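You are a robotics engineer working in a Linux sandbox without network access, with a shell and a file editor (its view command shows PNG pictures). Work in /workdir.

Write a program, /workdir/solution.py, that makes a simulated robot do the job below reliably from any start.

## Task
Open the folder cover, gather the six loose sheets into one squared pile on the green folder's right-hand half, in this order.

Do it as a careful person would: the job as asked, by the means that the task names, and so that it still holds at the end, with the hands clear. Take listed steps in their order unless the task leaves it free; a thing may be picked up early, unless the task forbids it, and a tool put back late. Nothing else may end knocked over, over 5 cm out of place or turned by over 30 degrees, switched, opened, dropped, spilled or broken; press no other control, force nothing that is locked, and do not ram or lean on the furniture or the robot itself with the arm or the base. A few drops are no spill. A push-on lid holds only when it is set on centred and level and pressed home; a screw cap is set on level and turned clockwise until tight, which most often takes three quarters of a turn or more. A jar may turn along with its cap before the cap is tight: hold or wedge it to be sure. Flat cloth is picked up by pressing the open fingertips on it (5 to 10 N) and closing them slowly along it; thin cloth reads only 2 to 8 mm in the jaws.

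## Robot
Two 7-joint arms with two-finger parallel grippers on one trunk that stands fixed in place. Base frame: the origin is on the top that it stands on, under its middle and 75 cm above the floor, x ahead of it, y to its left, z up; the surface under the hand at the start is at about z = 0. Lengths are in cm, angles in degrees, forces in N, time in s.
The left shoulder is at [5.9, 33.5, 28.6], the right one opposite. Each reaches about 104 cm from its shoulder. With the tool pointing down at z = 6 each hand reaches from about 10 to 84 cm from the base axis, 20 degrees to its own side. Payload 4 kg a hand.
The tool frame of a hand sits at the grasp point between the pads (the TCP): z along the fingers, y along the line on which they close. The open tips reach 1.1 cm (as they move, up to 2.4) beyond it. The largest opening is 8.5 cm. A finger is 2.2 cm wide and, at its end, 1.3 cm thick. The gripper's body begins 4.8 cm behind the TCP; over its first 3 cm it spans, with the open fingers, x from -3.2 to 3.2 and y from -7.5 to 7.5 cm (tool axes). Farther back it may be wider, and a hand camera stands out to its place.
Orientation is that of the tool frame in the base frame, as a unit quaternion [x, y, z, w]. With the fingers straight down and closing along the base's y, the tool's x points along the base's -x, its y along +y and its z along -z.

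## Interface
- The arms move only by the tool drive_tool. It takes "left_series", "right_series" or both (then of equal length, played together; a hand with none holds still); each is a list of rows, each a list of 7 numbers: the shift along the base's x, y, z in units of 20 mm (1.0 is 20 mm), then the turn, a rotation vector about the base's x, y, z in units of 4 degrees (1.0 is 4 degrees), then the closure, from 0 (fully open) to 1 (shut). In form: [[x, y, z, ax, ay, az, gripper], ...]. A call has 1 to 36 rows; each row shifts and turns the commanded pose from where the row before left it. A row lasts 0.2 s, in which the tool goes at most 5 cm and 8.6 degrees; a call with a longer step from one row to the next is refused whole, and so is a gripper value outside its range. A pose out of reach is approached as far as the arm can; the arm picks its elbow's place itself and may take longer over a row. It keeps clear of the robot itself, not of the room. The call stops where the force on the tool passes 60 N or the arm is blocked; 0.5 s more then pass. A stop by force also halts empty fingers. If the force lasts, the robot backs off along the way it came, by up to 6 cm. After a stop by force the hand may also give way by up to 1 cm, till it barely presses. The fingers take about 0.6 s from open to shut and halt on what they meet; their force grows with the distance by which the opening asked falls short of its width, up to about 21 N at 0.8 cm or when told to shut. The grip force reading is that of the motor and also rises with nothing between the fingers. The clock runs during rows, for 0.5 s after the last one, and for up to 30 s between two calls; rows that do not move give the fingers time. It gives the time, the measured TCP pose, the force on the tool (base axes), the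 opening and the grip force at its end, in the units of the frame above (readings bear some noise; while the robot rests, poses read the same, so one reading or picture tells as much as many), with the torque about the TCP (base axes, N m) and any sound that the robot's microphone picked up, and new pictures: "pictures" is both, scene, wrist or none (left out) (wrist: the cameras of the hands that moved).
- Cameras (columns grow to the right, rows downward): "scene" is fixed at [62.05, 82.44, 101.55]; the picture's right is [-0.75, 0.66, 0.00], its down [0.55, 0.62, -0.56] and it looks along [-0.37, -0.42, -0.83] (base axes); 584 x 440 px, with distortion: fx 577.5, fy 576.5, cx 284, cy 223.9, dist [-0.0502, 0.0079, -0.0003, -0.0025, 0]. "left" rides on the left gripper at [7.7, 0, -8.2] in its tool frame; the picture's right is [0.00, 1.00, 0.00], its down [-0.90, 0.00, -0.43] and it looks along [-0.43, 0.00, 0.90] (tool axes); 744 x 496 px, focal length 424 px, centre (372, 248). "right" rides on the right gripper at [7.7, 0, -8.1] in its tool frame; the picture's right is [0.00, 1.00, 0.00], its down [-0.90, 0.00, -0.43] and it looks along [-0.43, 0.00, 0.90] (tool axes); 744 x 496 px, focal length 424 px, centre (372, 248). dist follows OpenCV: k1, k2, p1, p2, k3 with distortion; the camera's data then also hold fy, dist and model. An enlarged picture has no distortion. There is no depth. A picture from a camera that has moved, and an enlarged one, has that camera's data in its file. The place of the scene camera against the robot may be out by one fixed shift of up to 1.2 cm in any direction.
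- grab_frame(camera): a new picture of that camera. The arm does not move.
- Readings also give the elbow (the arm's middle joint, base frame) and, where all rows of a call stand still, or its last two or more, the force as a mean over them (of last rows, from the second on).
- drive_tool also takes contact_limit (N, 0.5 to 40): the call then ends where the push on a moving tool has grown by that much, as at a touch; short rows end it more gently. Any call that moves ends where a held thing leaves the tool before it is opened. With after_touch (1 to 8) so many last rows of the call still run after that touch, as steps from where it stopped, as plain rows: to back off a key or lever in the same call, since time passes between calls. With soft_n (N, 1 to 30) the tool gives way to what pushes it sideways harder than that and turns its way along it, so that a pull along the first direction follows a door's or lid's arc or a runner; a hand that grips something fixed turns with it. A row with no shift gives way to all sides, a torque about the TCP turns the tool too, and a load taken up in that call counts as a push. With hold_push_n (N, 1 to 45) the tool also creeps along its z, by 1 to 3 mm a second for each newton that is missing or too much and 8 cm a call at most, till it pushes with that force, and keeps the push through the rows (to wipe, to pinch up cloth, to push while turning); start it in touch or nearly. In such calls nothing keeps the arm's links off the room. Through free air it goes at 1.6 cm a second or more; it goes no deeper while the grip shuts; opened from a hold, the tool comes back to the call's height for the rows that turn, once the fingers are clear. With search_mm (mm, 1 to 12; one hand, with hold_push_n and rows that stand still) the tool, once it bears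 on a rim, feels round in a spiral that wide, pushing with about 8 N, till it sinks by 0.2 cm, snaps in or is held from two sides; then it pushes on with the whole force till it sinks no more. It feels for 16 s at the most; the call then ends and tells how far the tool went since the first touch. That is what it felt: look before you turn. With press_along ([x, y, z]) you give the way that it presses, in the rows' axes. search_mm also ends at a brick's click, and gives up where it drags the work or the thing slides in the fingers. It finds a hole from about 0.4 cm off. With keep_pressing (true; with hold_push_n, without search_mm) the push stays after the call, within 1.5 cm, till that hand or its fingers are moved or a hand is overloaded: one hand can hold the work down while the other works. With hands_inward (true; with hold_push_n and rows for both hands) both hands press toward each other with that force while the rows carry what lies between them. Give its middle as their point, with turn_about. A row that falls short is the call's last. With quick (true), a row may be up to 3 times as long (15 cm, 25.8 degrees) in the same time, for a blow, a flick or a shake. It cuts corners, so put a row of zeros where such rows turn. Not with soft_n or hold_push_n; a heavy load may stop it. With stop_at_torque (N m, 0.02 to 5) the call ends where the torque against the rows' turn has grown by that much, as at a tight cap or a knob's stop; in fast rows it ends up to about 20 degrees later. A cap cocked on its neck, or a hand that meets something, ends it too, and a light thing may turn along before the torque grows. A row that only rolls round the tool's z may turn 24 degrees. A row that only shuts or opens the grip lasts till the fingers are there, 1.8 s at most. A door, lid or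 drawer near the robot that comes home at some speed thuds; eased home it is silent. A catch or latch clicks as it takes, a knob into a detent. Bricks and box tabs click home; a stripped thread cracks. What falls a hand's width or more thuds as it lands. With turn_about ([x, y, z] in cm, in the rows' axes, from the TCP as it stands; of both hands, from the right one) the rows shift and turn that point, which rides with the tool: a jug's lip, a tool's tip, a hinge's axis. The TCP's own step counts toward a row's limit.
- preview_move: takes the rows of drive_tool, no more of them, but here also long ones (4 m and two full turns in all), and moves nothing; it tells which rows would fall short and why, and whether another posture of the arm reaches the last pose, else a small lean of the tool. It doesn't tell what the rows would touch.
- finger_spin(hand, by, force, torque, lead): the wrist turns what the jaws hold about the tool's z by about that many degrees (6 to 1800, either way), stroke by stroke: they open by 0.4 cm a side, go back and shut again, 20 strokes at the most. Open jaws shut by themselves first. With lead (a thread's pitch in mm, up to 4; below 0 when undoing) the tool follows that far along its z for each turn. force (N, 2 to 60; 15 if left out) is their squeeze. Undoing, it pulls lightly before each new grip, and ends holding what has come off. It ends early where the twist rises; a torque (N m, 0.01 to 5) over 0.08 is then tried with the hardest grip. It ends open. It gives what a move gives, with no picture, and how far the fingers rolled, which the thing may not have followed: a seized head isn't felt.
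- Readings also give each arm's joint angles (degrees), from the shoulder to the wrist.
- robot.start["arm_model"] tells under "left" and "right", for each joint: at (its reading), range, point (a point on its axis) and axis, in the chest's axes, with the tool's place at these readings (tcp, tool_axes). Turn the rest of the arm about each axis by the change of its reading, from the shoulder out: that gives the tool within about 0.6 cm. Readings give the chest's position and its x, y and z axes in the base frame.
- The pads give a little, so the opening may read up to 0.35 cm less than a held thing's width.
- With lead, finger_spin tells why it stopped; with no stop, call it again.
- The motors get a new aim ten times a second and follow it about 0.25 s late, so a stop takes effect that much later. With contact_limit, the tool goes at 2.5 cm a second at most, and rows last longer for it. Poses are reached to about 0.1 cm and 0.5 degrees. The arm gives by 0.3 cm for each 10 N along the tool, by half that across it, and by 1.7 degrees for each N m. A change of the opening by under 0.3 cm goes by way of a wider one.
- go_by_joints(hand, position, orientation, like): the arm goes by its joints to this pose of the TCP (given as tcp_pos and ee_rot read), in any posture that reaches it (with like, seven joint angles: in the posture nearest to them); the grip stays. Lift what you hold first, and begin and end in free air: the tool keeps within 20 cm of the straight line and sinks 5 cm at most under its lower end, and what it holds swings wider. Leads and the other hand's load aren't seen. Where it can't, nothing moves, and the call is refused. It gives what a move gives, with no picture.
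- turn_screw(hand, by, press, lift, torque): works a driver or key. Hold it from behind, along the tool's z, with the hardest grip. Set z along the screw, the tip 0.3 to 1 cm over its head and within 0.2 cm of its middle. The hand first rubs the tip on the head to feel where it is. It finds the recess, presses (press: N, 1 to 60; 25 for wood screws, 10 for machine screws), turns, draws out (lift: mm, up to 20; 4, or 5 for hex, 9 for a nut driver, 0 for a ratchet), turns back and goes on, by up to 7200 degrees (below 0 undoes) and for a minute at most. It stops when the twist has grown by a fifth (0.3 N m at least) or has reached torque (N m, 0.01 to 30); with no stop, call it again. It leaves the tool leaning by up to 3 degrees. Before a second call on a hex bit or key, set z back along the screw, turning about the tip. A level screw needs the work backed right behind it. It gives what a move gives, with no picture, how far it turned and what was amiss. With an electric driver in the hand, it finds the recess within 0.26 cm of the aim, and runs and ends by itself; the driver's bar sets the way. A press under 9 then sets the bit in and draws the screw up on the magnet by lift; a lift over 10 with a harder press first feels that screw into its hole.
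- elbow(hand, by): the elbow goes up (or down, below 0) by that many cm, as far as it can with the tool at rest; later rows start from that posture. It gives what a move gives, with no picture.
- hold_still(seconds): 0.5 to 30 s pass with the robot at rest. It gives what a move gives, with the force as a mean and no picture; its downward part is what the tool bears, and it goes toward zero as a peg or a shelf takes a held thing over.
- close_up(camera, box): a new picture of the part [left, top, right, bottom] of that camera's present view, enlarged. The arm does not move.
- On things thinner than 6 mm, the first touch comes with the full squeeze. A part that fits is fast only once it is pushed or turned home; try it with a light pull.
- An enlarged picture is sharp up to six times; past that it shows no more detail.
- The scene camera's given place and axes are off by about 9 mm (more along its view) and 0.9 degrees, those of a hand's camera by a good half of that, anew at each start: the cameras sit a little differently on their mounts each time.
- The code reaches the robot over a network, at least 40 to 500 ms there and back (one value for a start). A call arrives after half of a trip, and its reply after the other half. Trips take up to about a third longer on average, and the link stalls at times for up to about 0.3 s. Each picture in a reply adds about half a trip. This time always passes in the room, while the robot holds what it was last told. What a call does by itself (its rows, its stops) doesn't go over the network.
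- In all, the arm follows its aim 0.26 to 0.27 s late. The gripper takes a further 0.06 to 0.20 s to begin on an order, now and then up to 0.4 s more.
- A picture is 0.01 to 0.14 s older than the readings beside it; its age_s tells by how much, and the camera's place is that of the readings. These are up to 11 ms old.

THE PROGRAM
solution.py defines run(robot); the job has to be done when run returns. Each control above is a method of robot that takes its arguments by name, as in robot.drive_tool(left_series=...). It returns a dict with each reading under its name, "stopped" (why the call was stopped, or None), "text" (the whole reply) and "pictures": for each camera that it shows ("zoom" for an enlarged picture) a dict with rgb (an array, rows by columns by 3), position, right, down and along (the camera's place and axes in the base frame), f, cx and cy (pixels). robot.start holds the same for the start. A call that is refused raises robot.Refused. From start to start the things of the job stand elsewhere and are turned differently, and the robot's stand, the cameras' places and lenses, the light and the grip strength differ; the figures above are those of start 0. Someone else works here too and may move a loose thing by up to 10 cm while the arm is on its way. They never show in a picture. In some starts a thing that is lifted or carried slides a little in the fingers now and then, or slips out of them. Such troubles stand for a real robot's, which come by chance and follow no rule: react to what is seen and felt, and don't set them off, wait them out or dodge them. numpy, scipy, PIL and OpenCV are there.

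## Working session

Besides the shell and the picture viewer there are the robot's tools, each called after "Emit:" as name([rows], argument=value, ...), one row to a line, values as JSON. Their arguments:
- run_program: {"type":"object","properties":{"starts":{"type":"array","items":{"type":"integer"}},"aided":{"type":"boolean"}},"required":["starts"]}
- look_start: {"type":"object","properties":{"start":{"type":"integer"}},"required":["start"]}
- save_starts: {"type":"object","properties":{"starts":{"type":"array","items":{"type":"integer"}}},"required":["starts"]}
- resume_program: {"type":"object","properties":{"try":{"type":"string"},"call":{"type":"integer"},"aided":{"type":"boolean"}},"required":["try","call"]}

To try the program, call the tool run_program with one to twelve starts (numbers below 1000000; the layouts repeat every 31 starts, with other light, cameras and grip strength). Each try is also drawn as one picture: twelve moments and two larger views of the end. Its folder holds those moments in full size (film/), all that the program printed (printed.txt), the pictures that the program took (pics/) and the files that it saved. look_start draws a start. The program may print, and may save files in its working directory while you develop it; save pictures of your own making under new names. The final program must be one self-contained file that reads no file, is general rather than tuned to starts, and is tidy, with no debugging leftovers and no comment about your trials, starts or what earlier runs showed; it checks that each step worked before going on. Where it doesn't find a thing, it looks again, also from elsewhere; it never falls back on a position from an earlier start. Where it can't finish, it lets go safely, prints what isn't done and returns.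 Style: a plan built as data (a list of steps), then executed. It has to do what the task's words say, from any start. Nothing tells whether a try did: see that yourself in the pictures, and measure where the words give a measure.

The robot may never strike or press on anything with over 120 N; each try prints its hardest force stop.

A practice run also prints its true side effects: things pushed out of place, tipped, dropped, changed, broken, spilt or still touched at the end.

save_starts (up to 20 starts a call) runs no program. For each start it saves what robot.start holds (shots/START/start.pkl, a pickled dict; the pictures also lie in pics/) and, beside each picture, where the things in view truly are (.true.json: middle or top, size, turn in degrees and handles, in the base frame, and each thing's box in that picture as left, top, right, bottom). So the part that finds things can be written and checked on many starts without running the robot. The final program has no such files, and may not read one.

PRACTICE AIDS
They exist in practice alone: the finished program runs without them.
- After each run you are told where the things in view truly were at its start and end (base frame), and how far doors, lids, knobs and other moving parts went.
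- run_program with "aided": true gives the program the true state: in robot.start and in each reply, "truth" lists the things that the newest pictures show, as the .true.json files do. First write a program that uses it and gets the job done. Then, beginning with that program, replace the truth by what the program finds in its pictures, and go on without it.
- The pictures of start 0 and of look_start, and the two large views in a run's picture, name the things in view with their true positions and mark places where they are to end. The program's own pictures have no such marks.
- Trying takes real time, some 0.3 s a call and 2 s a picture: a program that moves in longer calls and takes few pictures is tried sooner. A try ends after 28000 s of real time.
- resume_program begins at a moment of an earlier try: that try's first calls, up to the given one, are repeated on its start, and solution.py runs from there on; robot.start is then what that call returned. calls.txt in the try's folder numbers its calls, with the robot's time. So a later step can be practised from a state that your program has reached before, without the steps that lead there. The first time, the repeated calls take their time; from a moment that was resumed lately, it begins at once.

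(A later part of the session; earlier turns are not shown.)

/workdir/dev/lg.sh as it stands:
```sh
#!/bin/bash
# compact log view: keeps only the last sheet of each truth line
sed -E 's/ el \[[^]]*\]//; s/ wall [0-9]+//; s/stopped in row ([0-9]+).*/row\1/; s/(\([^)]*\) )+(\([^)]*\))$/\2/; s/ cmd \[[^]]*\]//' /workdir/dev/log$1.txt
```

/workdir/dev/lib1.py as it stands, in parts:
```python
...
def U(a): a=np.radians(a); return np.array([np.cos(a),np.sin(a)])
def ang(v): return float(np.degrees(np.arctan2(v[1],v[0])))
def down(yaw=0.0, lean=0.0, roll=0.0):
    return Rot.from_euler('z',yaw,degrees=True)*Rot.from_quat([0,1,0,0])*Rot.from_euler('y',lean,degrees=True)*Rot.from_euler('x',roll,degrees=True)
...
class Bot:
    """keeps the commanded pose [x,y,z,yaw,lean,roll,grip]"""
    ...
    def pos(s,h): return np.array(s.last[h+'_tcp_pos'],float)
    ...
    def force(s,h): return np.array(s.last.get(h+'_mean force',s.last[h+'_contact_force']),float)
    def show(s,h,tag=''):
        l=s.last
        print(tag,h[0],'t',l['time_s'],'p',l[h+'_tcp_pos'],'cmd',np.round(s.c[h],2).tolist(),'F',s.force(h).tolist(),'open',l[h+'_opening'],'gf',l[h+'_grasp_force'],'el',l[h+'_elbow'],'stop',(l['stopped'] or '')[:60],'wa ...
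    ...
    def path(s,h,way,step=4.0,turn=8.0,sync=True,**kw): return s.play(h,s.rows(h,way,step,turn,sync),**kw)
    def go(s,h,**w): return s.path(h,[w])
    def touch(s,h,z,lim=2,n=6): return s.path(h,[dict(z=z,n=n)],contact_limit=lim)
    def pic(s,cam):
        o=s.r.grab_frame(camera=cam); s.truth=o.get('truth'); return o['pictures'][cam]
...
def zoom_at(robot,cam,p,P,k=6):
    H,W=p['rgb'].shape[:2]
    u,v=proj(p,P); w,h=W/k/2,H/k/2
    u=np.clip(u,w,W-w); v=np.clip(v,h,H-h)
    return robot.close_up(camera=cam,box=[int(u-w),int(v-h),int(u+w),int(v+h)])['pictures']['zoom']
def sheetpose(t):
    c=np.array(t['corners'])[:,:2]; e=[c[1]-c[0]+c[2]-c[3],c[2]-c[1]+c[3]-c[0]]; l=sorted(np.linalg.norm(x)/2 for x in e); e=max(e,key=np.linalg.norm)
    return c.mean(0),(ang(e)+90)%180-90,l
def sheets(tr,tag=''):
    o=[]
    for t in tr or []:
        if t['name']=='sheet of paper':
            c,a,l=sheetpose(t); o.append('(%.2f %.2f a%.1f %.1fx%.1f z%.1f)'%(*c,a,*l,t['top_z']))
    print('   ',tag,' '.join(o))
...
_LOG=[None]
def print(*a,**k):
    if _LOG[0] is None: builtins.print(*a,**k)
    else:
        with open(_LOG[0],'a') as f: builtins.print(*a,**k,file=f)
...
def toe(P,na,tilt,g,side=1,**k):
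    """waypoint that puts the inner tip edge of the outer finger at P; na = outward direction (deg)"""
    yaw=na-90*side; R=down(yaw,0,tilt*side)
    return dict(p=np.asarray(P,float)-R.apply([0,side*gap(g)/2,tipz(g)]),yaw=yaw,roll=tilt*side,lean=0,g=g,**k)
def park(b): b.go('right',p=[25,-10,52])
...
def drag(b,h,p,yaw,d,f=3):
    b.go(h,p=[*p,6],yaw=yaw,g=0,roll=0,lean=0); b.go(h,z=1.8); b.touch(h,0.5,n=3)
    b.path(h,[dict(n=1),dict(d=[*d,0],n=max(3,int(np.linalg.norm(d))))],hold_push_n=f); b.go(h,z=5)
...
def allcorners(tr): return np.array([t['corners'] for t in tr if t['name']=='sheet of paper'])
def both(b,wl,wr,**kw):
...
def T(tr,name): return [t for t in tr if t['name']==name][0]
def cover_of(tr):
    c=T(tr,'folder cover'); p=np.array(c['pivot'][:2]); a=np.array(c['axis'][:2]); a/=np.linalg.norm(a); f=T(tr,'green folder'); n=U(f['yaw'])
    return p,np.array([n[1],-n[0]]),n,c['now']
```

View /workdir/dev/v.png

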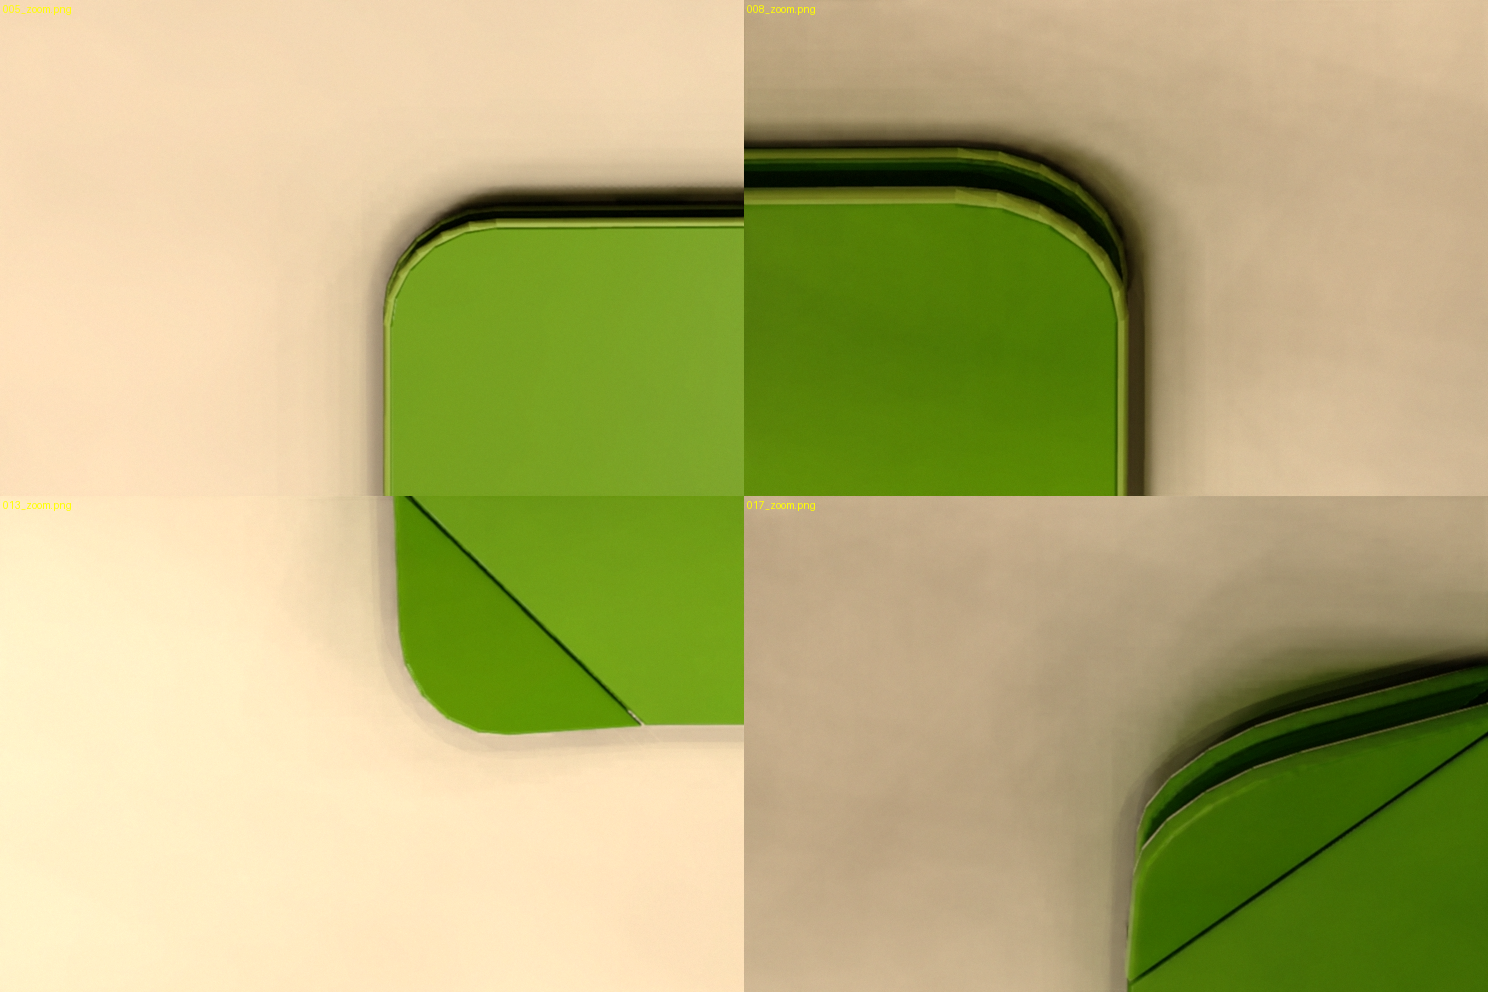

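```bash
cd /workdir; cat >> dev/lib1.py <<'E'
def setlog(k): _LOG[0]='/workdir/dev/log%d.txt'%k; open(_LOG[0],'w').close()
def st(b,tag,h='left'):
    b.pic('scene'); c=T(b.truth,'folder cover'); f=[t for t in b.truth if t['name']=='green folder']
    print(tag,'F',b.force(h),'p',b.pos(h),'cover',c['now'],c['pivot'],f[0]['yaw'] if f else None,f[0]['tilt'] if f else None)
DOWN=[0,0,-1]
E
cat > solution.py <<'E'
exec(open('/workdir/dev/lib1.py').read())
def lift(b,E,na,tilt,slope,over=0.6,g=0.75):
    h='left'; n=U(na)
    b.path(h,[toe([*(E+n*1.0),5],na,tilt,g)]); b.path(h,[toe([*(E+n*1.0),0.6+0.8*np.sin(np.radians(tilt))],na,tilt,g)]); b.touch(h,b.c[h][2]-1.2,lim=1.5,n=4)
    b.path(h,[dict(n=2),dict(d=[*(-n*(1+over)),0],n=8)],hold_push_n=2,press_along=DOWN); st(b,'tilt %d in'%tilt)
    b.path(h,[dict(d=[*(-n*slope*0.8),0.8],n=6),dict(d=[*(-n*0.8),1.2],n=4)]); st(b,'   up')
    if T(b.truth,'folder cover')['now']>1:
        b.pic(h); b.go(h,d=[*(n*3),0]); st(b,'   away')
    b.go(h,d=[*(n*2),4])
def straight(b,robot):
    park(b)
    for tilt,slope in [(8,1),(12,1),(16,1),(20,1),(16,2.5)]:
        b.pic('scene'); p,a,n,now=cover_of(b.truth); lift(b,p+n*24.3,ang(n),tilt,slope)
def ear(b,robot):
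    park(b); h='left'
    p,a,n,now=cover_of(b.truth); C=p+n*24.3-a*15.4; dg=(n-a)/2**.5
    for off in (7,2.8,1.3,-0.2):
        b.go(h,p=[*(C-dg*off),5],yaw=ang(dg)-90,g=1); b.go(h,z=3.9); b.touch(h,2,lim=1,n=10); b.path(h,[dict(n=4)],hold_push_n=1.5); b.show(h,'ear %s'%off); b.go(h,z=6)
    for tilt,slope in [(58,1),(50,1),(40,1),(30,1)]:
        b.pic('scene'); p,a,n,now=cover_of(b.truth); C=p+n*24.3-a*15.4; dg=(n-a)/2**.5
        lift(b,C-dg*0.5,ang(dg),tilt,slope)
def squeeze(b,robot):
    L,R='left','right'; sh=lambda t:(b.pic('scene'),sheets(b.truth,t))
    b.go(L,p=[35,35,30],yaw=-90)
    b.go(R,p=[42,-20,25],yaw=-90); drag(b,R,[46,-31],-97,[-1,3.5]); sh('dragged')
    C=allcorners(b.truth); yl=C[...,1].max()+1.8
    both(b,[dict(p=[42,yl,5],yaw=-90)],[dict(p=[43,-34.6,5],yaw=-90)])
    b.go(L,z=1.7); b.touch(L,0.5,n=3); b.go(R,z=1.7); b.touch(R,0.5,n=3)
    d=(yl+34.6-2.2-27)/2
    both(b,[dict(n=1),dict(d=[0,-d,0],n=20)],[dict(n=1),dict(d=[0,d,0],n=20)],hold_push_n=3); sh('squeezed')
    def jog(gapto,amp,cyc):
        d=(b.pos(L)[1]-b.pos(R)[1]-2.2-gapto)/2/(4*cyc); sg=[1,-1,-1,1]*cyc
        both(b,[dict(d=[amp*s,-d,0],n=2) for s in sg],[dict(d=[-amp*s,d,0],n=2) for s in sg],hold_push_n=3); b.show(L); b.show(R); sh('jog %s'%gapto)
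    for gp in (24,22.5,21.6,21.1): jog(gp,1.0,3)
    both(b,[dict(d=[0,1,0.5]),dict(z=20)],[dict(d=[0,-1,0.5]),dict(z=20)]); sh('end'); b.pic(L)
def run(robot):
    b=Bot(robot); x=T(b.truth,'green folder')['centre'][0]
    k={31.5:0,31.1:1,32.6:2}[x]; setlog(k)
    [ear,straight,squeeze][k](b,robot)
E
```

```text
(no output)
```

Emit:
run_program(starts=[9,28,27], aided=true)

```text
start 9: the program crashed; ended at 14 s after 4 calls; force stops 0; side effects: none; picture: runs/013_start9/film.png
truly, at the start (base frame, cm): folder cover middle [31.5, 40.2, 0.4], turned to -0.3 degrees (shut 0.0, open 180.0); sheet of paper middle [42.8, 11.5, 0.0]; sheet of paper middle [46.6, -3.3, 0.0]; sheet of paper middle [47.9, -24.7, 0.0]; sheet of paper middle [48.2, -14.6, 0.1]; sheet of paper middle [38.0, 3.5, 0.1]; sheet of paper middle [37.9, -17.2, 0.1]; green folder middle [31.5, 40.8, 0.3], turned 90.0 degrees; left monitor power key middle [62.6, 22.7, 12.5], slid to -0.0 (shut 0.0, open 0.2); left monitor brighter key middle [62.4, 25.3, 12.5], slid to -0.0 (shut 0.0, open 0.2); left monitor screen middle [63.5, 45.4, 25.3], turned to 0.0 degrees (shut 0.0, open 12.0); left monitor dimmer key middle [62.3, 27.5, 12.5], slid to -0.0 (shut 0.0, open 0.2)
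truly, at the end (base frame, cm): folder cover middle [31.5, 40.2, 0.4], turned to -0.3 degrees (shut 0.0, open 180.0); sheet of paper middle [42.8, 11.5, 0.0]; sheet of paper middle [46.6, -3.3, 0.0]; sheet of paper middle [47.9, -24.7, 0.0]; sheet of paper middle [48.2, -14.6, 0.1]; sheet of paper middle [38.0, 3.5, 0.1]; sheet of paper middle [37.9, -17.2, 0.1]; green folder middle [31.5, 40.8, 0.3], turned 90.0 degrees
truly, parts that move: folder cover turns from 0 (shut) to 180 (open) degrees: -0.3 at the start, -0.3 to -0.3 on the way, -0.3 at the end; left monitor power key slides from 0 (shut) to 2 (open) mm: -0 at the start, -0 to -0 on the way, -0 at the end; left monitor brighter key slides from 0 (shut) to 2 (open) mm: -0 at the start, -0 to -0 on the way, -0 at the end; left monitor screen turns from 0 (shut) to 12 (open) degrees: 0 at the start, 0 to 0 on the way, 0 at the end; left monitor dimmer key slides from 0 (shut) to 2 (open) mm: -0 at the start, -0 to -0 on the way, -0 at the end
Traceback (most recent call last):
  File "solution.py", line 39, in run
    [ear,straight,squeeze][k](b,robot)
    ~~~~~~~~~~~~~~~~~~~~~~~~~^^^^^^^^^
  File "solution.py", line 18, in ear
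    b.go(h,p=[*(C-dg*off),5],yaw=ang(dg)-90,g=1); b.go(h,z=3.9); b.touch(h,2,lim=1,n=10); b.path(h,[dict(n=4)],hold_push_n=1.5); b.show(h,'ear %s'%off); b.go(h,z=6)
                                                  ~~~~^^^^^^^^^
  File "<string>", line 51, in go
  File "<string>", line 105, in _p3
  File "<string>", line 96, in _p2
  File "<string>", line 50, in path
  File "<string>", line 46, in play
Refused: row 1 steps farther than a row can; nothing moved

start 28: the program ran to its end; ended at 57 s after 46 calls; force stops 0; side effects: none; picture: runs/013_start28/film.png
truly, at the start (base frame, cm): folder cover middle [31.1, 37.6, 0.4], turned to -0.3 degrees (shut 0.0, open 180.0); sheet of paper middle [37.8, 11.5, 0.0]; sheet of paper middle [41.6, -3.3, 0.0]; sheet of paper middle [42.9, -24.7, 0.0]; sheet of paper middle [43.2, -14.6, 0.1]; sheet of paper middle [33.0, 3.5, 0.1]; sheet of paper middle [32.9, -17.2, 0.1]; green folder middle [31.1, 38.2, 0.3], turned 96.0 degrees; left monitor screen middle [58.5, 45.4, 25.3], turned to 0.0 degrees (shut 0.0, open 12.0); left monitor tilt joint middle [61.5, 45.6, 26.2], turned to 1.7 degrees (shut -5.0, open 22.0); left monitor height slide middle [64.2, 46.1, 26.3], slid to 4.82 (shut 0.0, open 10.0); left monitor power key middle [57.6, 22.7, 12.5], slid to -0.0 (shut 0.0, open 0.2); left monitor brighter key middle [57.4, 25.3, 12.5], slid to -0.0 (shut 0.0, open 0.2); left monitor dimmer key middle [57.3, 27.5, 12.5], slid to -0.0 (shut 0.0, open 0.2); left monitor middle [62.3, 46.0, 17.3], turned -87.0 degrees; sym key middle [65.1, 6.6, 4.1], slid to -0.0 (shut 0.0, open 0.3)
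truly, at the end (base frame, cm): folder cover middle [31.7, 32.1, 0.4], turned to -0.3 degrees (shut 0.0, open 180.0); sheet of paper middle [37.9, 10.5, 0.0]; sheet of paper middle [41.6, -3.3, 0.0]; sheet of paper middle [42.9, -24.7, 0.0]; sheet of paper middle [43.2, -14.6, 0.1]; sheet of paper middle [33.0, 3.5, 0.1]; sheet of paper middle [32.9, -17.2, 0.1]; green folder middle [31.6, 32.7, 0.3], turned 96.0 degrees; left monitor dimmer key middle [57.3, 27.5, 12.5], slid to -0.0 (shut 0.0, open 0.2); left monitor screen middle [58.5, 45.4, 25.3], turned to 0.0 degrees (shut 0.0, open 12.0); left monitor brighter key middle [57.4, 25.3, 12.5], slid to -0.0 (shut 0.0, open 0.2); left mouse right button middle [59.0, 27.6, 2.2], slid to -0.0 (shut 0.0, open 0.1); left monitor power key middle [57.6, 22.7, 12.5], slid to -0.0 (shut 0.0, open 0.2); left mouse wheel middle [60.0, 26.3, 1.9], turned to 0.0 degrees (shut 0.0, open 360.0); left computer mouse middle [61.8, 29.0, 1.6], turned -123.0 degrees; left monitor tilt joint middle [61.5, 45.6, 26.2], turned to 1.7 degrees (shut -5.0, open 22.0)
truly, parts that move: folder cover turns from 0 (shut) to 180 (open) degrees: -0.3 at the start, -0.3 to -0.3 on the way, -0.3 at the end; left monitor screen turns from 0 (shut) to 12 (open) degrees: 0 at the start, 0 to 0 on the way, 0 at the end; left monitor tilt joint turns from -5 (shut) to 22 (open) degrees: 1.7 at the start, 1.7 to 1.7 on the way, 1.7 at the end; left monitor height slide slides from 0 (shut) to 100 (open) mm: 48.2 at the start, 48.2 to 48.2 on the way, 48.2 at the end; left monitor power key slides from 0 (shut) to 2 (open) mm: -0 at the start, -0 to -0 on the way, -0 at the end; left monitor brighter key slides from 0 (shut) to 2 (open) mm: -0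 at the start, -0 to -0 on the way, -0 at the end; left monitor dimmer key slides from 0 (shut) to 2 (open) mm: -0 at the start, -0 to -0 on the way, -0 at the end; sym key slides from 0 (shut) to 3 (open) mm: -0 at the start, -0 to -0 on the way, -0 at the end

start 27: the program ran to its end; ended at 49 s after 26 calls; force stops 0; side effects: none; picture: runs/013_start27/film.png
truly, at the start (base frame, cm): folder cover middle [32.6, 42.4, 0.4], turned to -0.3 degrees (shut 0.0, open 180.0); sheet of paper middle [42.8, 11.5, 0.0]; sheet of paper middle [46.6, -3.3, 0.0]; sheet of paper middle [47.9, -24.7, 0.0]; sheet of paper middle [48.2, -14.6, 0.1]; sheet of paper middle [38.0, 3.5, 0.1]; sheet of paper middle [37.9, -17.2, 0.1]; green folder middle [32.6, 41.8, 0.3], turned -82.0 degrees; left monitor screen middle [63.5, 45.4, 25.3], turned to 0.0 degrees (shut 0.0, open 12.0); left monitor tilt joint middle [66.5, 45.6, 26.2], turned to 1.7 degrees (shut -5.0, open 22.0); left monitor height slide middle [69.2, 46.1, 26.3], slid to 4.82 (shut 0.0, open 10.0)
truly, at the end (base frame, cm): folder cover middle [32.6, 42.4, 0.4], turned to -0.3 degrees (shut 0.0, open 180.0); sheet of paper middle [43.9, -3.5, 0.1]; sheet of paper middle [44.0, -3.9, 0.1]; sheet of paper middle [43.2, -3.8, 0.2]; sheet of paper middle [32.5, -2.7, 0.1]; sheet of paper middle [33.2, -4.8, 0.2]; green folder middle [32.6, 41.8, 0.3], turned -82.0 degrees; paper clip middle [45.3, -41.2, 1.2], turned 177.0 degrees; keypad dot key middle [70.1, -10.6, 4.1], slid to -0.0 (shut 0.0, open 0.3); space key middle [70.1, 16.1, 4.1], slid to -0.0 (shut 0.0, open 0.3); keypad enter key middle [71.0, -12.5, 3.9], slid to -0.0 (shut 0.0, open 0.3); keypad zero key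 middle [70.1, -7.8, 4.1], slid to -0.0 (shut 0.0, open 0.3); left mouse right button middle [64.0, 27.6, 2.2], slid to -0.0 (shut 0.0, open 0.1); left mouse wheel middle [65.0, 26.3, 1.9], turned to 0.0 degrees (shut 0.0, open 360.0); right key middle [70.1, -4.5, 4.1], slid to -0.0 (shut 0.0, open 0.3); keypad three key middle [71.9, -10.6, 3.6], slid to -0.0 (shut 0.0, open 0.3)
truly, parts that move: folder cover turns from 0 (shut) to 180 (open) degrees: -0.3 at the start, -0.3 to -0.3 on the way, -0.3 at the end; left monitor screen turns from 0 (shut) to 12 (open) degrees: 0 at the start, 0 to 0 on the way, 0 at the end; left monitor tilt joint turns from -5 (shut) to 22 (open) degrees: 1.7 at the start, 1.7 to 1.7 on the way, 1.7 at the end; left monitor height slide slides from 0 (shut) to 100 (open) mm: 48.2 at the start, 48.2 to 48.2 on the way, 48.2 at the end; left monitor dimmer key slides from 0 (shut) to 2 (open) mm: -0 at the start, -0 to -0 on the way, -0 at the end; left monitor brighter key slides from 0 (shut) to 2 (open) mm: -0 at the start, -0 to -0 on the way, -0 at the end; left mouse right button slides from 0 (shut) to 1 (open) mm: -0 at the start, -0 to -0 on the way, -0 at the end; left mouse wheel turns from 0 (shut) to 360 (open) degrees: 0 at the start, 0 to 0 on the way, 0 at the end
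```

```bash
cd /workdir; for k in 0 1; do echo == $k; dev/lg.sh $k | cut -c1-260 | head -70; done; sed -E 's/ el \[[^]]*\]//; s/ wall [0-9]+//; s/ cmd \[[^]]*\]//; s/ 2[01]\.[0-9]x(29|30)\.[0-9]//g' dev/log2.txt
```

```text
== 0
SHORT left 1.7 11.7 [21.68 47.84  6.58] [ 2.11e+01  4.80e+01  5.00e+00 -3.15e+02  1.00e-01 -0.00e+00  1.00e+00] ['left hand out of reach, approached as far as the arm can: row 3 (row 3: joint 4 at its end (1 is at the shoulder); short by 0.6 cm and 4.0 degrees
== 1
tilt 8 in F [-0.2  1.7  3. ] p [29.64 48.67  2.66] cover -0.3 [32.4, 25.2, 0.3] 96.0 0
   up F [0.2 0.1 0.1] p [29.9  47.03  4.59] cover -0.3 [32.5, 24.8, 0.3] 96.0 0
tilt 12 in F [-0.5  0.8 -0.6] p [30.12 47.87  2.68] cover -0.3 [32.6, 24.0, 0.3] 96.0 0
   up F [-1.  -0.7  0.2] p [30.17 46.16  4.58] cover -0.3 [32.6, 23.7, 0.3] 96.0 0
tilt 16 in F [-0.1 -0.5  0.6] p [30.02 46.9   2.76] cover -0.3 [32.7, 22.8, 0.3] 96.0 0
   up F [0.6 0.2 0.3] p [30.17 45.24  4.64] cover -0.3 [32.7, 22.6, 0.3] 96.0 0
tilt 20 in F [-0.9  1.6  3.3] p [30.25 45.8   3.04] cover -0.3 [32.7, 21.8, 0.3] 96.0 0
   up F [ 0.5 -0.9  0.4] p [30.43 44.35  4.86] cover -0.3 [32.8, 21.7, 0.3] 96.0 0
tilt 16 in F [-0.9  1.9  1.9] p [30.42 44.99  2.82] cover -0.3 [32.9, 21.1, 0.3] 96.0 0
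   up F [ 0.6 -0.8  0.2] p [30.54 42.14  4.74] cover -0.3 [33.0, 20.5, 0.3] 96.0 0
    dragged (42.60 12.75 a8.7 z0.1) (46.22 -2.10 a11.3 z0.1) (46.90 -21.30 a-7.3 z0.1) (47.65 -12.77 a2.2 z0.1) (37.70 4.80 a1.2 z0.2) (37.33 -15.32 a2.2 z0.2)
    squeezed (40.95 -1.00 a0.0 z0.1) (44.08 -3.70 a15.6 z0.1) (45.55 -6.50 a0.0 z0.2) (45.60 -1.60 a11.3 z0.2) (34.20 -0.95 a-1.0 z0.2) (35.25 -6.75 a15.3 z0.4)
 l t 30.2 p [42.13, 9.56, 1.13] F [-1.9, -1.0, 3.0] open 8.54 gf 0.7 stop 
 r t 30.2 p [42.89, -16.87, 1.08] F [1.2, -0.9, 3.1] open 8.55 gf 0.4 stop 
    jog 24 (41.60 -2.28 a-1.4 z0.1) (44.48 -3.60 a11.7 z0.1) (44.83 -4.45 a-2.9 z0.2) (44.25 -2.53 a3.0 z0.3) (33.33 -1.95 a-9.7 z0.3) (34.20 -5.70 a13.6 z0.3)
 l t 35.8 p [42.12, 8.53, 1.01] F [-0.8, 0.5, 3.3] open 8.54 gf 0.8 stop 
 r t 35.8 p [42.82, -16.08, 1.05] F [1.1, -1.2, 2.7] open 8.55 gf 0.4 stop 
    jog 22.5 (41.40 -3.25 a-1.4 z0.1) (44.30 -3.45 a9.7 z0.9) (44.40 -4.00 a-4.4 z0.9) (43.57 -3.30 a-0.4 z0.9) (32.67 -2.48 a-12.9 z1.0) (33.45 -5.03 a13.9 z1.1)
 l t 41.4 p [42.07, 8.01, 1.05] F [-1.4, 0.6, 3.5] open 8.54 gf 0.9 stop 
 r t 41.4 p [42.91, -15.38, 1.02] F [1.2, -0.4, 3.1] open 8.55 gf 0.0 stop 
    jog 21.6 (41.52 -3.80 a0.0 z0.1) (44.23 -3.43 a9.3 z1.1) (44.27 -3.75 a-1.4 z1.3) (43.50 -3.75 a0.6 z1.3) (32.75 -2.38 a-12.2 z1.7) (33.35 -4.67 a13.8 z2.4)
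 l t 47.0 p [42.03, 8.01, 1.04] F [-1.4, 0.3, 2.9] open 8.54 gf 1.0 stop 
 r t 47.0 p [42.77, -15.47, 1.17] F [1.2, -0.3, 1.5] open 8.5 gf 0.0 stop 
    jog 21.1 (41.10 -3.65 a0.2 z0.1) (43.98 -3.30 a7.4 z1.2) (44.05 -3.70 a-1.2 z1.3) (43.32 -3.58 a0.9 z1.4) (32.58 -2.78 a-10.4 z3.2) (33.35 -4.80 a13.8 z4.1)
    end (41.00 -3.80 a-0.8 z0.1) (43.90 -3.50 a6.4 z0.3) (43.95 -3.93 a-2.2 z0.4) (43.25 -3.75 a-0.2 z0.4) (32.45 -2.68 a-11.9 z0.4) (33.17 -4.75 a13.5 z0.4)
```

```bash
cd /workdir; cat >> dev/lib1.py <<'E'
def shp(b,tag):
    b.pic('scene'); o=[]
    for t in b.truth:
        if t['name']=='sheet of paper':
            c,a,l=sheetpose(t); o.append('(%.2f %.2f a%.1f z%.1f)'%(*c,a,t['top_z']))
    print(tag,'t%.0f'%b.last['time_s'],' '.join(o))
def fk(model,q):
    Rr=Rot.identity(); t=np.zeros(3); pts=[]
    for j,qq in zip(model['joints'],q):
        pt=np.array(j['point']); r=Rot.from_rotvec(np.array(j['axis'])*np.radians(qq-j['at']))
        pts.append(Rr.apply(pt)+t); t=Rr.apply(pt-r.apply(pt))+t; Rr=Rr*r
    return Rr.apply(model['tcp'])+t,Rr,pts
E
cat > solution.py <<'E'
exec(open('/workdir/dev/lib1.py').read())
def lift(b,E,na,tilt,slope,over=0.6,g=0.75):
    h='left'; n=U(na)
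    b.path(h,[toe([*(E+n*1.0),5],na,tilt,g)]); b.path(h,[toe([*(E+n*1.0),0.6+0.8*np.sin(np.radians(tilt))],na,tilt,g)]); b.touch(h,b.c[h][2]-1.2,lim=1.5,n=4)
    b.path(h,[dict(n=4),dict(d=[*(-n*(1+over)),0],n=10)],hold_push_n=3,press_along=DOWN); st(b,'tilt %d in'%tilt)
    p=b.pic(h); zoom_at(b.r,h,p,[*E,0.6],4)
    b.path(h,[dict(d=[*(-n*slope*0.8),0.8],n=6),dict(d=[*(-n*0.8),1.2],n=4)]); st(b,'   up')
    if T(b.truth,'folder cover')['now']>1:
        b.pic(h); b.go(h,d=[*(n*3),0]); st(b,'   away')
    b.go(h,d=[*(n*2),4])
def ear(b,robot,probe,trials):
    park(b); h='left'
    p,a,n,now=cover_of(b.truth); C=p+n*24.3-a*15.4; dg=(n-a)/2**.5
    b.go(h,p=[*C,25],yaw=ang(dg)-90)
    for off in probe:
        b.go(h,p=[*(C-dg*off),5],yaw=ang(dg)-90,g=1); b.go(h,z=3.9); b.touch(h,2,lim=1,n=10); b.path(h,[dict(n=4)],hold_push_n=1.5); b.show(h,'ear %s'%off); b.go(h,z=6)
    for tilt,slope in trials:
        b.pic('scene'); p,a,n,now=cover_of(b.truth); C=p+n*24.3-a*15.4; dg=(n-a)/2**.5
        lift(b,C-dg*0.5,ang(dg),tilt,slope)
L,R='left','right'
def clamp(b,c,na,gap0):
    n=U(na)
    both(b,[dict(z=8),dict(p=[*(c+n*(gap0/2+1.1)),8],yaw=na+180),dict(z=1.8)],[dict(z=8),dict(p=[*(c-n*(gap0/2+1.1)),8],yaw=na),dict(z=1.8)])
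    b.touch(L,0.5,n=3); b.touch(R,0.5,n=3)
def jog(b,na,gapto,amp,cyc,share=0.5):
    n=U(na); t=U(na+90); d=((b.pos(L)-b.pos(R))[:2]@n-2.2-gapto)/(4*cyc); sg=[1,-1,-1,1]*cyc
    both(b,[dict(d=[*(t*amp*s-n*d*share),0],n=2) for s in sg],[dict(d=[*(-t*amp*s+n*d*(1-share)),0],n=2) for s in sg],hold_push_n=3); shp(b,'jog %d %s'%(na,gapto))
def unclamp(b,na):
    n=U(na); both(b,[dict(d=[*n,0.3]),dict(z=8)],[dict(d=[*-n,0.3]),dict(z=8)])
def extent(b,na):
    b.pic('scene'); C=allcorners(b.truth)[...,:2].reshape(-1,2); n=U(na); t=U(na+90); u=C@n; v=C@t
    return n*(u.max()+u.min())/2+t*(v.max()+v.min())/2,np.ptp(u)
def squeeze(b,robot,amp):
    b.go(L,p=[35,35,30],yaw=-90)
    b.go(R,p=[42,-20,25],yaw=-90); drag(b,R,[46,-31],-97,[-1,3.5]); shp(b,'dragged')
    C=allcorners(b.truth); yl=C[...,1].max()+1.8
    both(b,[dict(p=[41,yl,5],yaw=-90)],[dict(p=[42,-34.6,5],yaw=-90)])
    b.go(L,z=1.7); b.touch(L,0.5,n=3); b.go(R,z=1.7); b.touch(R,0.5,n=3)
    d=(yl+34.6-2.2-28)/2
    both(b,[dict(n=1),dict(d=[0,-d,0],n=20)],[dict(n=1),dict(d=[0,d,0],n=20)],hold_push_n=3); shp(b,'squeezed'); unclamp(b,90)
    b.go(R,p=[20,-15,8]); c,w=extent(b,0); drag(b,L,c,-90,np.array([38,0])-c,f=4); shp(b,'centred'); b.go(L,p=[55,5,8])
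    for na,gaps in ((0,(32,)),(90,(23,)),(0,(30.6,)),(90,(21.8,21.2)),(0,(29.9,))):
        c,w=extent(b,na); clamp(b,c,na,w+1.5)
        for gp in gaps: jog(b,na,gp,amp,3)
        unclamp(b,na)
    shp(b,'end'); b.go(L,z=25); b.pic(L)
def swivel(b,robot):
    print(robot.start['arm_model']['right']); b.go(L,p=[30,55,30],yaw=-90)
    def sh(t): print(t,b.pos(R),b.last['right_joint angles'],b.last['right_elbow'],b.last['stopped'])
    b.go(R,p=[33,10,35],yaw=0); sh('a')
    b.last=robot.go_by_joints(hand=R,position=[33,10,35],orientation=list(down(0).as_quat()),like=[90,50,-55,85,45,80,140]); sh('joints'); b.dirty[R]=True
    for p in ([33,10,25],[37,5,8],[37,5,8],[37,15,8],[37,0,8],[22,12,8],[37,5,8],[37,30,8],[37,5,8]):
        b.go(R,p=p); sh('row')
    b.go(R,yaw=-90); sh('yaw'); b.go(R,yaw=-180); sh('yaw'); b.go(R,yaw=-270,raw=1); sh('yaw')
    b.last=robot.hold_still(seconds=5); sh('still')
def run(robot):
    b=Bot(robot); x=T(b.truth,'green folder')['centre'][0]
    k={22.5:0,32.2:1,32.6:2,31.5:3,22.3:4}[x]; setlog(k)
    if k==0: ear(b,robot,(7,2.8,1.3,-0.2),[(58,1),(50,1)])
    if k==1: ear(b,robot,(),[(54,1),(44,1),(34,1)])
    if k==2: squeeze(b,robot,0.7)
    if k==3: squeeze(b,robot,0.0)
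    if k==4: swivel(b,robot)
E
```

```text
(no output)
```

Emit:
run_program(starts=[25,13,27,9,0], aided=true)

```text
start 25: the program ran to its end; ended at 63 s after 44 calls; force stops 0; side effects: none; picture: runs/014_start25/film.png
truly, at the start (base frame, cm): folder cover middle [22.5, 59.9, 0.4], turned to -0.3 degrees (shut 0.0, open 180.0); sheet of paper middle [42.8, 31.5, 0.0]; sheet of paper middle [46.6, 16.7, 0.0]; sheet of paper middle [47.9, -4.7, 0.0]; sheet of paper middle [48.2, 5.4, 0.1]; sheet of paper middle [38.0, 23.5, 0.1]; sheet of paper middle [37.9, 2.8, 0.1]; green folder middle [22.5, 59.3, 0.3], turned -91.0 degrees; right monitor screen middle [42.0, -24.8, 25.2], turned to 1.6 degrees (shut 0.0, open 12.0); right monitor tilt joint middle [41.8, -27.7, 26.2], turned to 0.0 degrees (shut -5.0, open 22.0); right monitor height slide middle [43.0, -29.6, 26.2], slid to 4.67 (shut 0.0, open 10.0)
truly, at the end (base frame, cm): folder cover middle [27.3, 65.0, 0.4], turned to -0.3 degrees (shut 0.0, open 180.0); sheet of paper middle [42.8, 31.5, 0.0]; sheet of paper middle [46.6, 16.7, 0.0]; sheet of paper middle [47.9, -4.7, 0.0]; sheet of paper middle [48.2, 5.4, 0.1]; sheet of paper middle [38.0, 23.5, 0.1]; sheet of paper middle [37.9, 2.8, 0.1]; green folder middle [27.3, 64.4, 0.3], turned -90.0 degrees; left monitor power key middle [62.6, 42.7, 12.5], slid to -0.0 (shut 0.0, open 0.2); left mouse right button middle [64.0, 47.6, 2.2], slid to -0.0 (shut 0.0, open 0.1); left mouse wheel middle [65.0, 46.3, 1.9], turned to 0.0 degrees (shut 0.0, open 360.0); left mouse left button middle [66.6, 46.0, 2.2], slid to -0.0 (shut 0.0, open 0.1); left computer mouse middle [66.8, 49.0, 1.6], turned -123.0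 degrees; ctrl key middle [70.1, 47.9, 4.1], slid to -0.0 (shut 0.0, open 0.3); fn key middle [70.1, 45.5, 4.1], slid to -0.0 (shut 0.0, open 0.3); alt key middle [70.1, 43.1, 4.1], slid to -0.0 (shut 0.0, open 0.3)
truly, parts that move: folder cover turns from 0 (shut) to 180 (open) degrees: -0.3 at the start, -0.3 to -0.3 on the way, -0.3 at the end; right monitor screen turns from 0 (shut) to 12 (open) degrees: 1.6 at the start, 1.6 to 1.6 on the way, 1.6 at the end; right monitor tilt joint turns from -5 (shut) to 22 (open) degrees: 0 at the start, 0 to 0 on the way, 0 at the end; right monitor height slide slides from 0 (shut) to 100 (open) mm: 46.7 at the start, 46.7 to 46.7 on the way, 46.7 at the end; left monitor dimmer key slides from 0 (shut) to 2 (open) mm: -0 at the start, -0 to -0 on the way, -0 at the end; left monitor brighter key slides from 0 (shut) to 2 (open) mm: -0 at the start, -0 to -0 on the way, -0 at the end; left monitor power key slides from 0 (shut) to 2 (open) mm: -0 at the start, -0 to -0 on the way, -0 at the end; left monitor screen turns from 0 (shut) to 12 (open) degrees: 0 at the start, 0 to 0 on the way, 0 at the end

start 13: the program ran to its end; ended at 45 s after 35 calls; force stops 0; side effects: none; picture: runs/014_start13/film.png
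truly, at the start (base frame, cm): folder cover middle [31.8, 39.6, 0.4], turned to -0.3 degrees (shut 0.0, open 180.0); sheet of paper middle [42.8, 11.5, 0.0]; sheet of paper middle [46.6, -3.3, 0.0]; sheet of paper middle [47.9, -24.7, 0.0]; sheet of paper middle [48.2, -14.6, 0.1]; sheet of paper middle [38.0, 3.5, 0.1]; sheet of paper middle [37.9, -17.2, 0.1]; green folder middle [32.2, 40.1, 0.3], turned 45.0 degrees; left monitor screen middle [63.5, 45.4, 25.3], turned to 0.0 degrees (shut 0.0, open 12.0); left monitor tilt joint middle [66.5, 45.6, 26.2], turned to 1.7 degrees (shut -5.0, open 22.0); left monitor height slide middle [69.2, 46.1, 26.3], slid to 4.82 (shut 0.0, open 10.0); left monitor power key middle [62.6, 22.7, 12.5], slid to -0.0 (shut 0.0, open 0.2); left monitor middle [67.3, 46.0, 17.3], turned -87.0 degrees
truly, at the end (base frame, cm): folder cover middle [31.9, 35.8, 0.4], turned to -0.3 degrees (shut 0.0, open 180.0); sheet of paper middle [43.0, 10.7, 0.0]; sheet of paper middle [46.6, -3.3, 0.0]; sheet of paper middle [47.9, -24.7, 0.0]; sheet of paper middle [48.2, -14.6, 0.1]; sheet of paper middle [38.0, 3.5, 0.1]; sheet of paper middle [37.9, -17.2, 0.1]; green folder middle [32.3, 36.2, 0.3], turned 45.0 degrees; left monitor screen middle [63.5, 45.4, 25.3], turned to 0.0 degrees (shut 0.0, open 12.0); left monitor tilt joint middle [66.5, 45.6, 26.2], turned to 1.7 degrees (shut -5.0, open 22.0); left monitor middle [67.3, 46.0, 17.3], turned -87.0 degrees; left monitor dimmer key middle [62.3, 27.5, 12.5], slid to -0.0 (shut 0.0, open 0.2); left monitor height slide middle [69.2, 46.1, 26.3], slid to 4.82 (shut 0.0, open 10.0)
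truly, parts that move: folder cover turns from 0 (shut) to 180 (open) degrees: -0.3 at the start, -0.3 to -0.3 on the way, -0.3 at the end; left monitor screen turns from 0 (shut) to 12 (open) degrees: 0 at the start, 0 to 0 on the way, 0 at the end; left monitor tilt joint turns from -5 (shut) to 22 (open) degrees: 1.7 at the start, 1.7 to 1.7 on the way, 1.7 at the end; left monitor height slide slides from 0 (shut) to 100 (open) mm: 48.2 at the start, 48.2 to 48.2 on the way, 48.2 at the end; left monitor power key slides from 0 (shut) to 2 (open) mm: -0 at the start, -0 to -0 on the way, -0 at the end; folder cover turns from 0 (shut) to 180 (open) degrees: -0.3 at the start, -0.3 to -0.3 on the way, -0.3 at the end; folder cover turns from 0 (shut) to 180 (open) degrees: -0.3 at the start, -0.3 to -0.3 on the way, -0.3 at the end; folder cover turns from 0 (shut) to 180 (open) degrees: -0.3 at the start, -0.3 to -0.3 on the way, -0.3 at the end

start 27: the program ran to its end; ended at 133 s after 69 calls; force stops 0; side effects: none; picture: runs/014_start27/film.png
truly, at the start (base frame, cm): folder cover middle [32.6, 42.4, 0.4], turned to -0.3 degrees (shut 0.0, open 180.0); sheet of paper middle [42.8, 11.5, 0.0]; sheet of paper middle [46.6, -3.3, 0.0]; sheet of paper middle [47.9, -24.7, 0.0]; sheet of paper middle [48.2, -14.6, 0.1]; sheet of paper middle [38.0, 3.5, 0.1]; sheet of paper middle [37.9, -17.2, 0.1]; green folder middle [32.6, 41.8, 0.3], turned -82.0 degrees; left monitor screen middle [63.5, 45.4, 25.3], turned to 0.0 degrees (shut 0.0, open 12.0); left monitor tilt joint middle [66.5, 45.6, 26.2], turned to 1.7 degrees (shut -5.0, open 22.0); left monitor height slide middle [69.2, 46.1, 26.3], slid to 4.82 (shut 0.0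, open 10.0)
truly, at the end (base frame, cm): folder cover middle [32.6, 42.4, 0.4], turned to -0.3 degrees (shut 0.0, open 180.0); sheet of paper middle [37.2, 0.9, 0.0]; sheet of paper middle [37.5, 0.9, 0.1]; sheet of paper middle [37.1, 1.0, 0.1]; sheet of paper middle [37.0, 1.2, 0.1]; sheet of paper middle [37.1, 1.2, 0.2]; sheet of paper middle [37.6, 0.9, 0.2]; green folder middle [32.6, 41.8, 0.3], turned -82.0 degrees; space key middle [70.1, 16.1, 4.1], slid to -0.0 (shut 0.0, open 0.3); keyboard middle [73.5, 7.8, 2.3], turned -90.0 degrees; left mouse cord middle [68.7, 13.2, -3.6]; alt key middle [70.1, 23.1, 4.1], slid to -0.0 (shut 0.0, open 0.3); fn key middle [70.1, 25.5, 4.1], slid to -0.0 (shut 0.0, open 0.3); left mouse wheel middle [65.0, 26.3, 1.9], turned to 0.0 degrees (shut 0.0, open 360.0); left mouse left button middle [66.6, 26.0, 2.2], slid to -0.0 (shut 0.0, open 0.1); left mouse right button middle [64.0, 27.6, 2.2], slid to -0.0 (shut 0.0, open 0.1)
truly, parts that move: folder cover turns from 0 (shut) to 180 (open) degrees: -0.3 at the start, -0.3 to -0.3 on the way, -0.3 at the end; left monitor screen turns from 0 (shut) to 12 (open) degrees: 0 at the start, 0 to 0 on the way, 0 at the end; left monitor tilt joint turns from -5 (shut) to 22 (open) degrees: 1.7 at the start, 1.7 to 1.7 on the way, 1.7 at the end; left monitor height slide slides from 0 (shut) to 100 (open) mm: 48.2 at the start, 48.2 to 48.2 on the way, 48.2 at the end; left monitor dimmer key slides from 0 (shut) to 2 (open) mm: -0 at the start, -0 to -0 on the way, -0 at the end; left monitor brighter key slides from 0 (shut) to 2 (open) mm: -0 at the start, -0 to -0 on the way, -0 at the end; left mouse right button slides from 0 (shut) to 1 (open) mm: -0 at the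 start, -0 to -0 on the way, -0 at the end; left mouse wheel turns from 0 (shut) to 360 (open) degrees: 0 at the start, 0 to 0 on the way, 0 at the end

start 9: the program ran to its end; ended at 136 s after 69 calls; force stops 0; side effects: none; picture: runs/014_start9/film.png
truly, at the start (base frame, cm): folder cover middle [31.5, 40.2, 0.4], turned to -0.3 degrees (shut 0.0, open 180.0); sheet of paper middle [42.8, 11.5, 0.0]; sheet of paper middle [46.6, -3.3, 0.0]; sheet of paper middle [47.9, -24.7, 0.0]; sheet of paper middle [48.2, -14.6, 0.1]; sheet of paper middle [38.0, 3.5, 0.1]; sheet of paper middle [37.9, -17.2, 0.1]; green folder middle [31.5, 40.8, 0.3], turned 90.0 degrees; left monitor power key middle [62.6, 22.7, 12.5], slid to -0.0 (shut 0.0, open 0.2); left monitor brighter key middle [62.4, 25.3, 12.5], slid to -0.0 (shut 0.0, open 0.2); left monitor screen middle [63.5, 45.4, 25.3], turned to 0.0 degrees (shut 0.0, open 12.0); left monitor dimmer key middle [62.3, 27.5, 12.5], slid to -0.0 (shut 0.0, open 0.2)
truly, at the end (base frame, cm): folder cover middle [31.5, 40.2, 0.4], turned to -0.3 degrees (shut 0.0, open 180.0); sheet of paper middle [36.9, -0.1, 0.0]; sheet of paper middle [37.8, -0.2, 0.1]; sheet of paper middle [37.8, -0.7, 0.1]; sheet of paper middle [37.3, 0.2, 0.2]; sheet of paper middle [36.8, -0.1, 0.2]; sheet of paper middle [38.2, -0.8, 0.2]; green folder middle [31.5, 40.8, 0.3], turned 90.0 degrees; left key middle [70.1, -0.7, 4.1], slid to -0.0 (shut 0.0, open 0.3); down key middle [70.1, -2.6, 4.1], slid to -0.0 (shut 0.0, open 0.3); right ctrl key middle [70.1, 1.9, 4.1], slid to -0.0 (shut 0.0, open 0.3); right key middle [70.1, -4.5, 4.1], slid to -0.0 (shut 0.0, open 0.3); menu key middle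 [70.1, 4.2, 4.1], slid to -0.0 (shut 0.0, open 0.3); sym key middle [70.1, 6.6, 4.1], slid to -0.0 (shut 0.0, open 0.3); keypad zero key middle [70.1, -7.8, 4.1], slid to -0.0 (shut 0.0, open 0.3); up key middle [71.9, -2.6, 3.6], slid to -0.0 (shut 0.0, open 0.3)
truly, parts that move: folder cover turns from 0 (shut) to 180 (open) degrees: -0.3 at the start, -0.3 to -0.3 on the way, -0.3 at the end; left monitor power key slides from 0 (shut) to 2 (open) mm: -0 at the start, -0 to -0 on the way, -0 at the end; left monitor brighter key slides from 0 (shut) to 2 (open) mm: -0 at the start, -0 to -0 on the way, -0 at the end; left monitor screen turns from 0 (shut) to 12 (open) degrees: 0 at the start, 0 to 0 on the way, 0 at the end; left monitor dimmer key slides from 0 (shut) to 2 (open) mm: -0 at the start, -0 to -0 on the way, -0 at the end; left mouse right button slides from 0 (shut) to 1 (open) mm: -0 at the start, -0 to -0 on the way, -0 at the end; left mouse wheel turns from 0 (shut) to 360 (open) degrees: 0 at the start, 0 to 0 on the way, 0 at the end; left mouse left button slides from 0 (shut) to 1 (open) mm: -0 at the start, -0 to -0 on the way, -0 at the end

start 0: the program ran to its end; ended at 39 s after 16 calls; force stops 0; side effects: none; picture: runs/014_start0/film.png
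truly, at the start (base frame, cm): folder cover middle [22.9, 60.3, 0.4], turned to -0.3 degrees (shut 0.0, open 180.0); sheet of paper middle [42.8, 31.5, 0.0]; sheet of paper middle [46.6, 16.7, 0.0]; sheet of paper middle [47.9, -4.7, 0.0]; sheet of paper middle [48.2, 5.4, 0.1]; sheet of paper middle [38.0, 23.5, 0.1]; sheet of paper middle [37.9, 2.8, 0.1]; green folder middle [22.3, 60.6, 0.3], turned 154.0 degrees; right monitor screen middle [42.0, -24.8, 25.2], turned to 1.6 degrees (shut 0.0, open 12.0); right monitor dimmer key middle [24.7, -21.9, 11.8], slid to -0.0 (shut 0.0, open 0.2); right monitor brighter key middle [22.5, -21.8, 11.7], slid to -0.0 (shut 0.0, open 0.2); right monitor power key middle [19.9, -21.7, 11.6], slid to -0.0 (shut 0.0, open 0.2); left monitor screen middle [63.6, 65.4, 25.3], turned to 0.0 degrees (shut 0.0, open 12.0)
truly, at the end (base frame, cm): folder cover middle [22.9, 60.3, 0.4], turned to -0.3 degrees (shut 0.0, open 180.0); sheet of paper middle [42.8, 31.5, 0.0]; sheet of paper middle [46.6, 16.7, 0.0]; sheet of paper middle [47.9, -4.7, 0.0]; sheet of paper middle [48.2, 5.4, 0.1]; sheet of paper middle [38.0, 23.5, 0.1]; sheet of paper middle [37.9, 2.8, 0.1]; green folder middle [22.3, 60.6, 0.3], turned 154.0 degrees; right mouse cord middle [35.7, -25.5, 1.3]; right monitor screen middle [41.1, -25.0, 20.5], turned to 12.0 degrees (shut 0.0, open 12.0); keypad dot key middle [70.1, 9.4, 4.1], slid to -0.0 (shut 0.0, open 0.3); keypad zero key middle [70.1, 12.2, 4.1], slid to -0.0 (shut 0.0, open 0.3); keypad enter key middle [71.0, 7.5, 3.9], slid to -0.0 (shut 0.0, open 0.3); mouse cord plug middle [41.0, -29.0, 1.5], turned -14.0 degrees; right mouse right button middle [47.9, -27.8, 3.3], slid to -0.0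 (shut 0.0, open 0.1); right key middle [70.1, 15.5, 4.1], slid to -0.0 (shut 0.0, open 0.3)
truly, parts that move: folder cover turns from 0 (shut) to 180 (open) degrees: -0.3 at the start, -0.3 to -0.3 on the way, -0.3 at the end; right monitor screen turns from 0 (shut) to 12 (open) degrees: 1.6 at the start, 1.6 to 1.6 on the way, 1.6 at the end; right monitor dimmer key slides from 0 (shut) to 2 (open) mm: -0 at the start, -0 to -0 on the way, -0 at the end; right monitor brighter key slides from 0 (shut) to 2 (open) mm: -0 at the start, -0 to -0 on the way, -0 at the end; right monitor power key slides from 0 (shut) to 2 (open) mm: -0 at the start, -0 to -0 on the way, -0 at the end; left monitor screen turns from 0 (shut) to 12 (open) degrees: 0 at the start, 0 to 0 on the way, 0 at the end; left monitor dimmer key slides from 0 (shut) to 2 (open) mm: -0 at the start, -0 to -0 on the way, -0 at the end; left monitor brighter key slides from 0 (shut) to 2 (open) mm: -0 at the start, -0 to -0 on the way, -0 at the end
```

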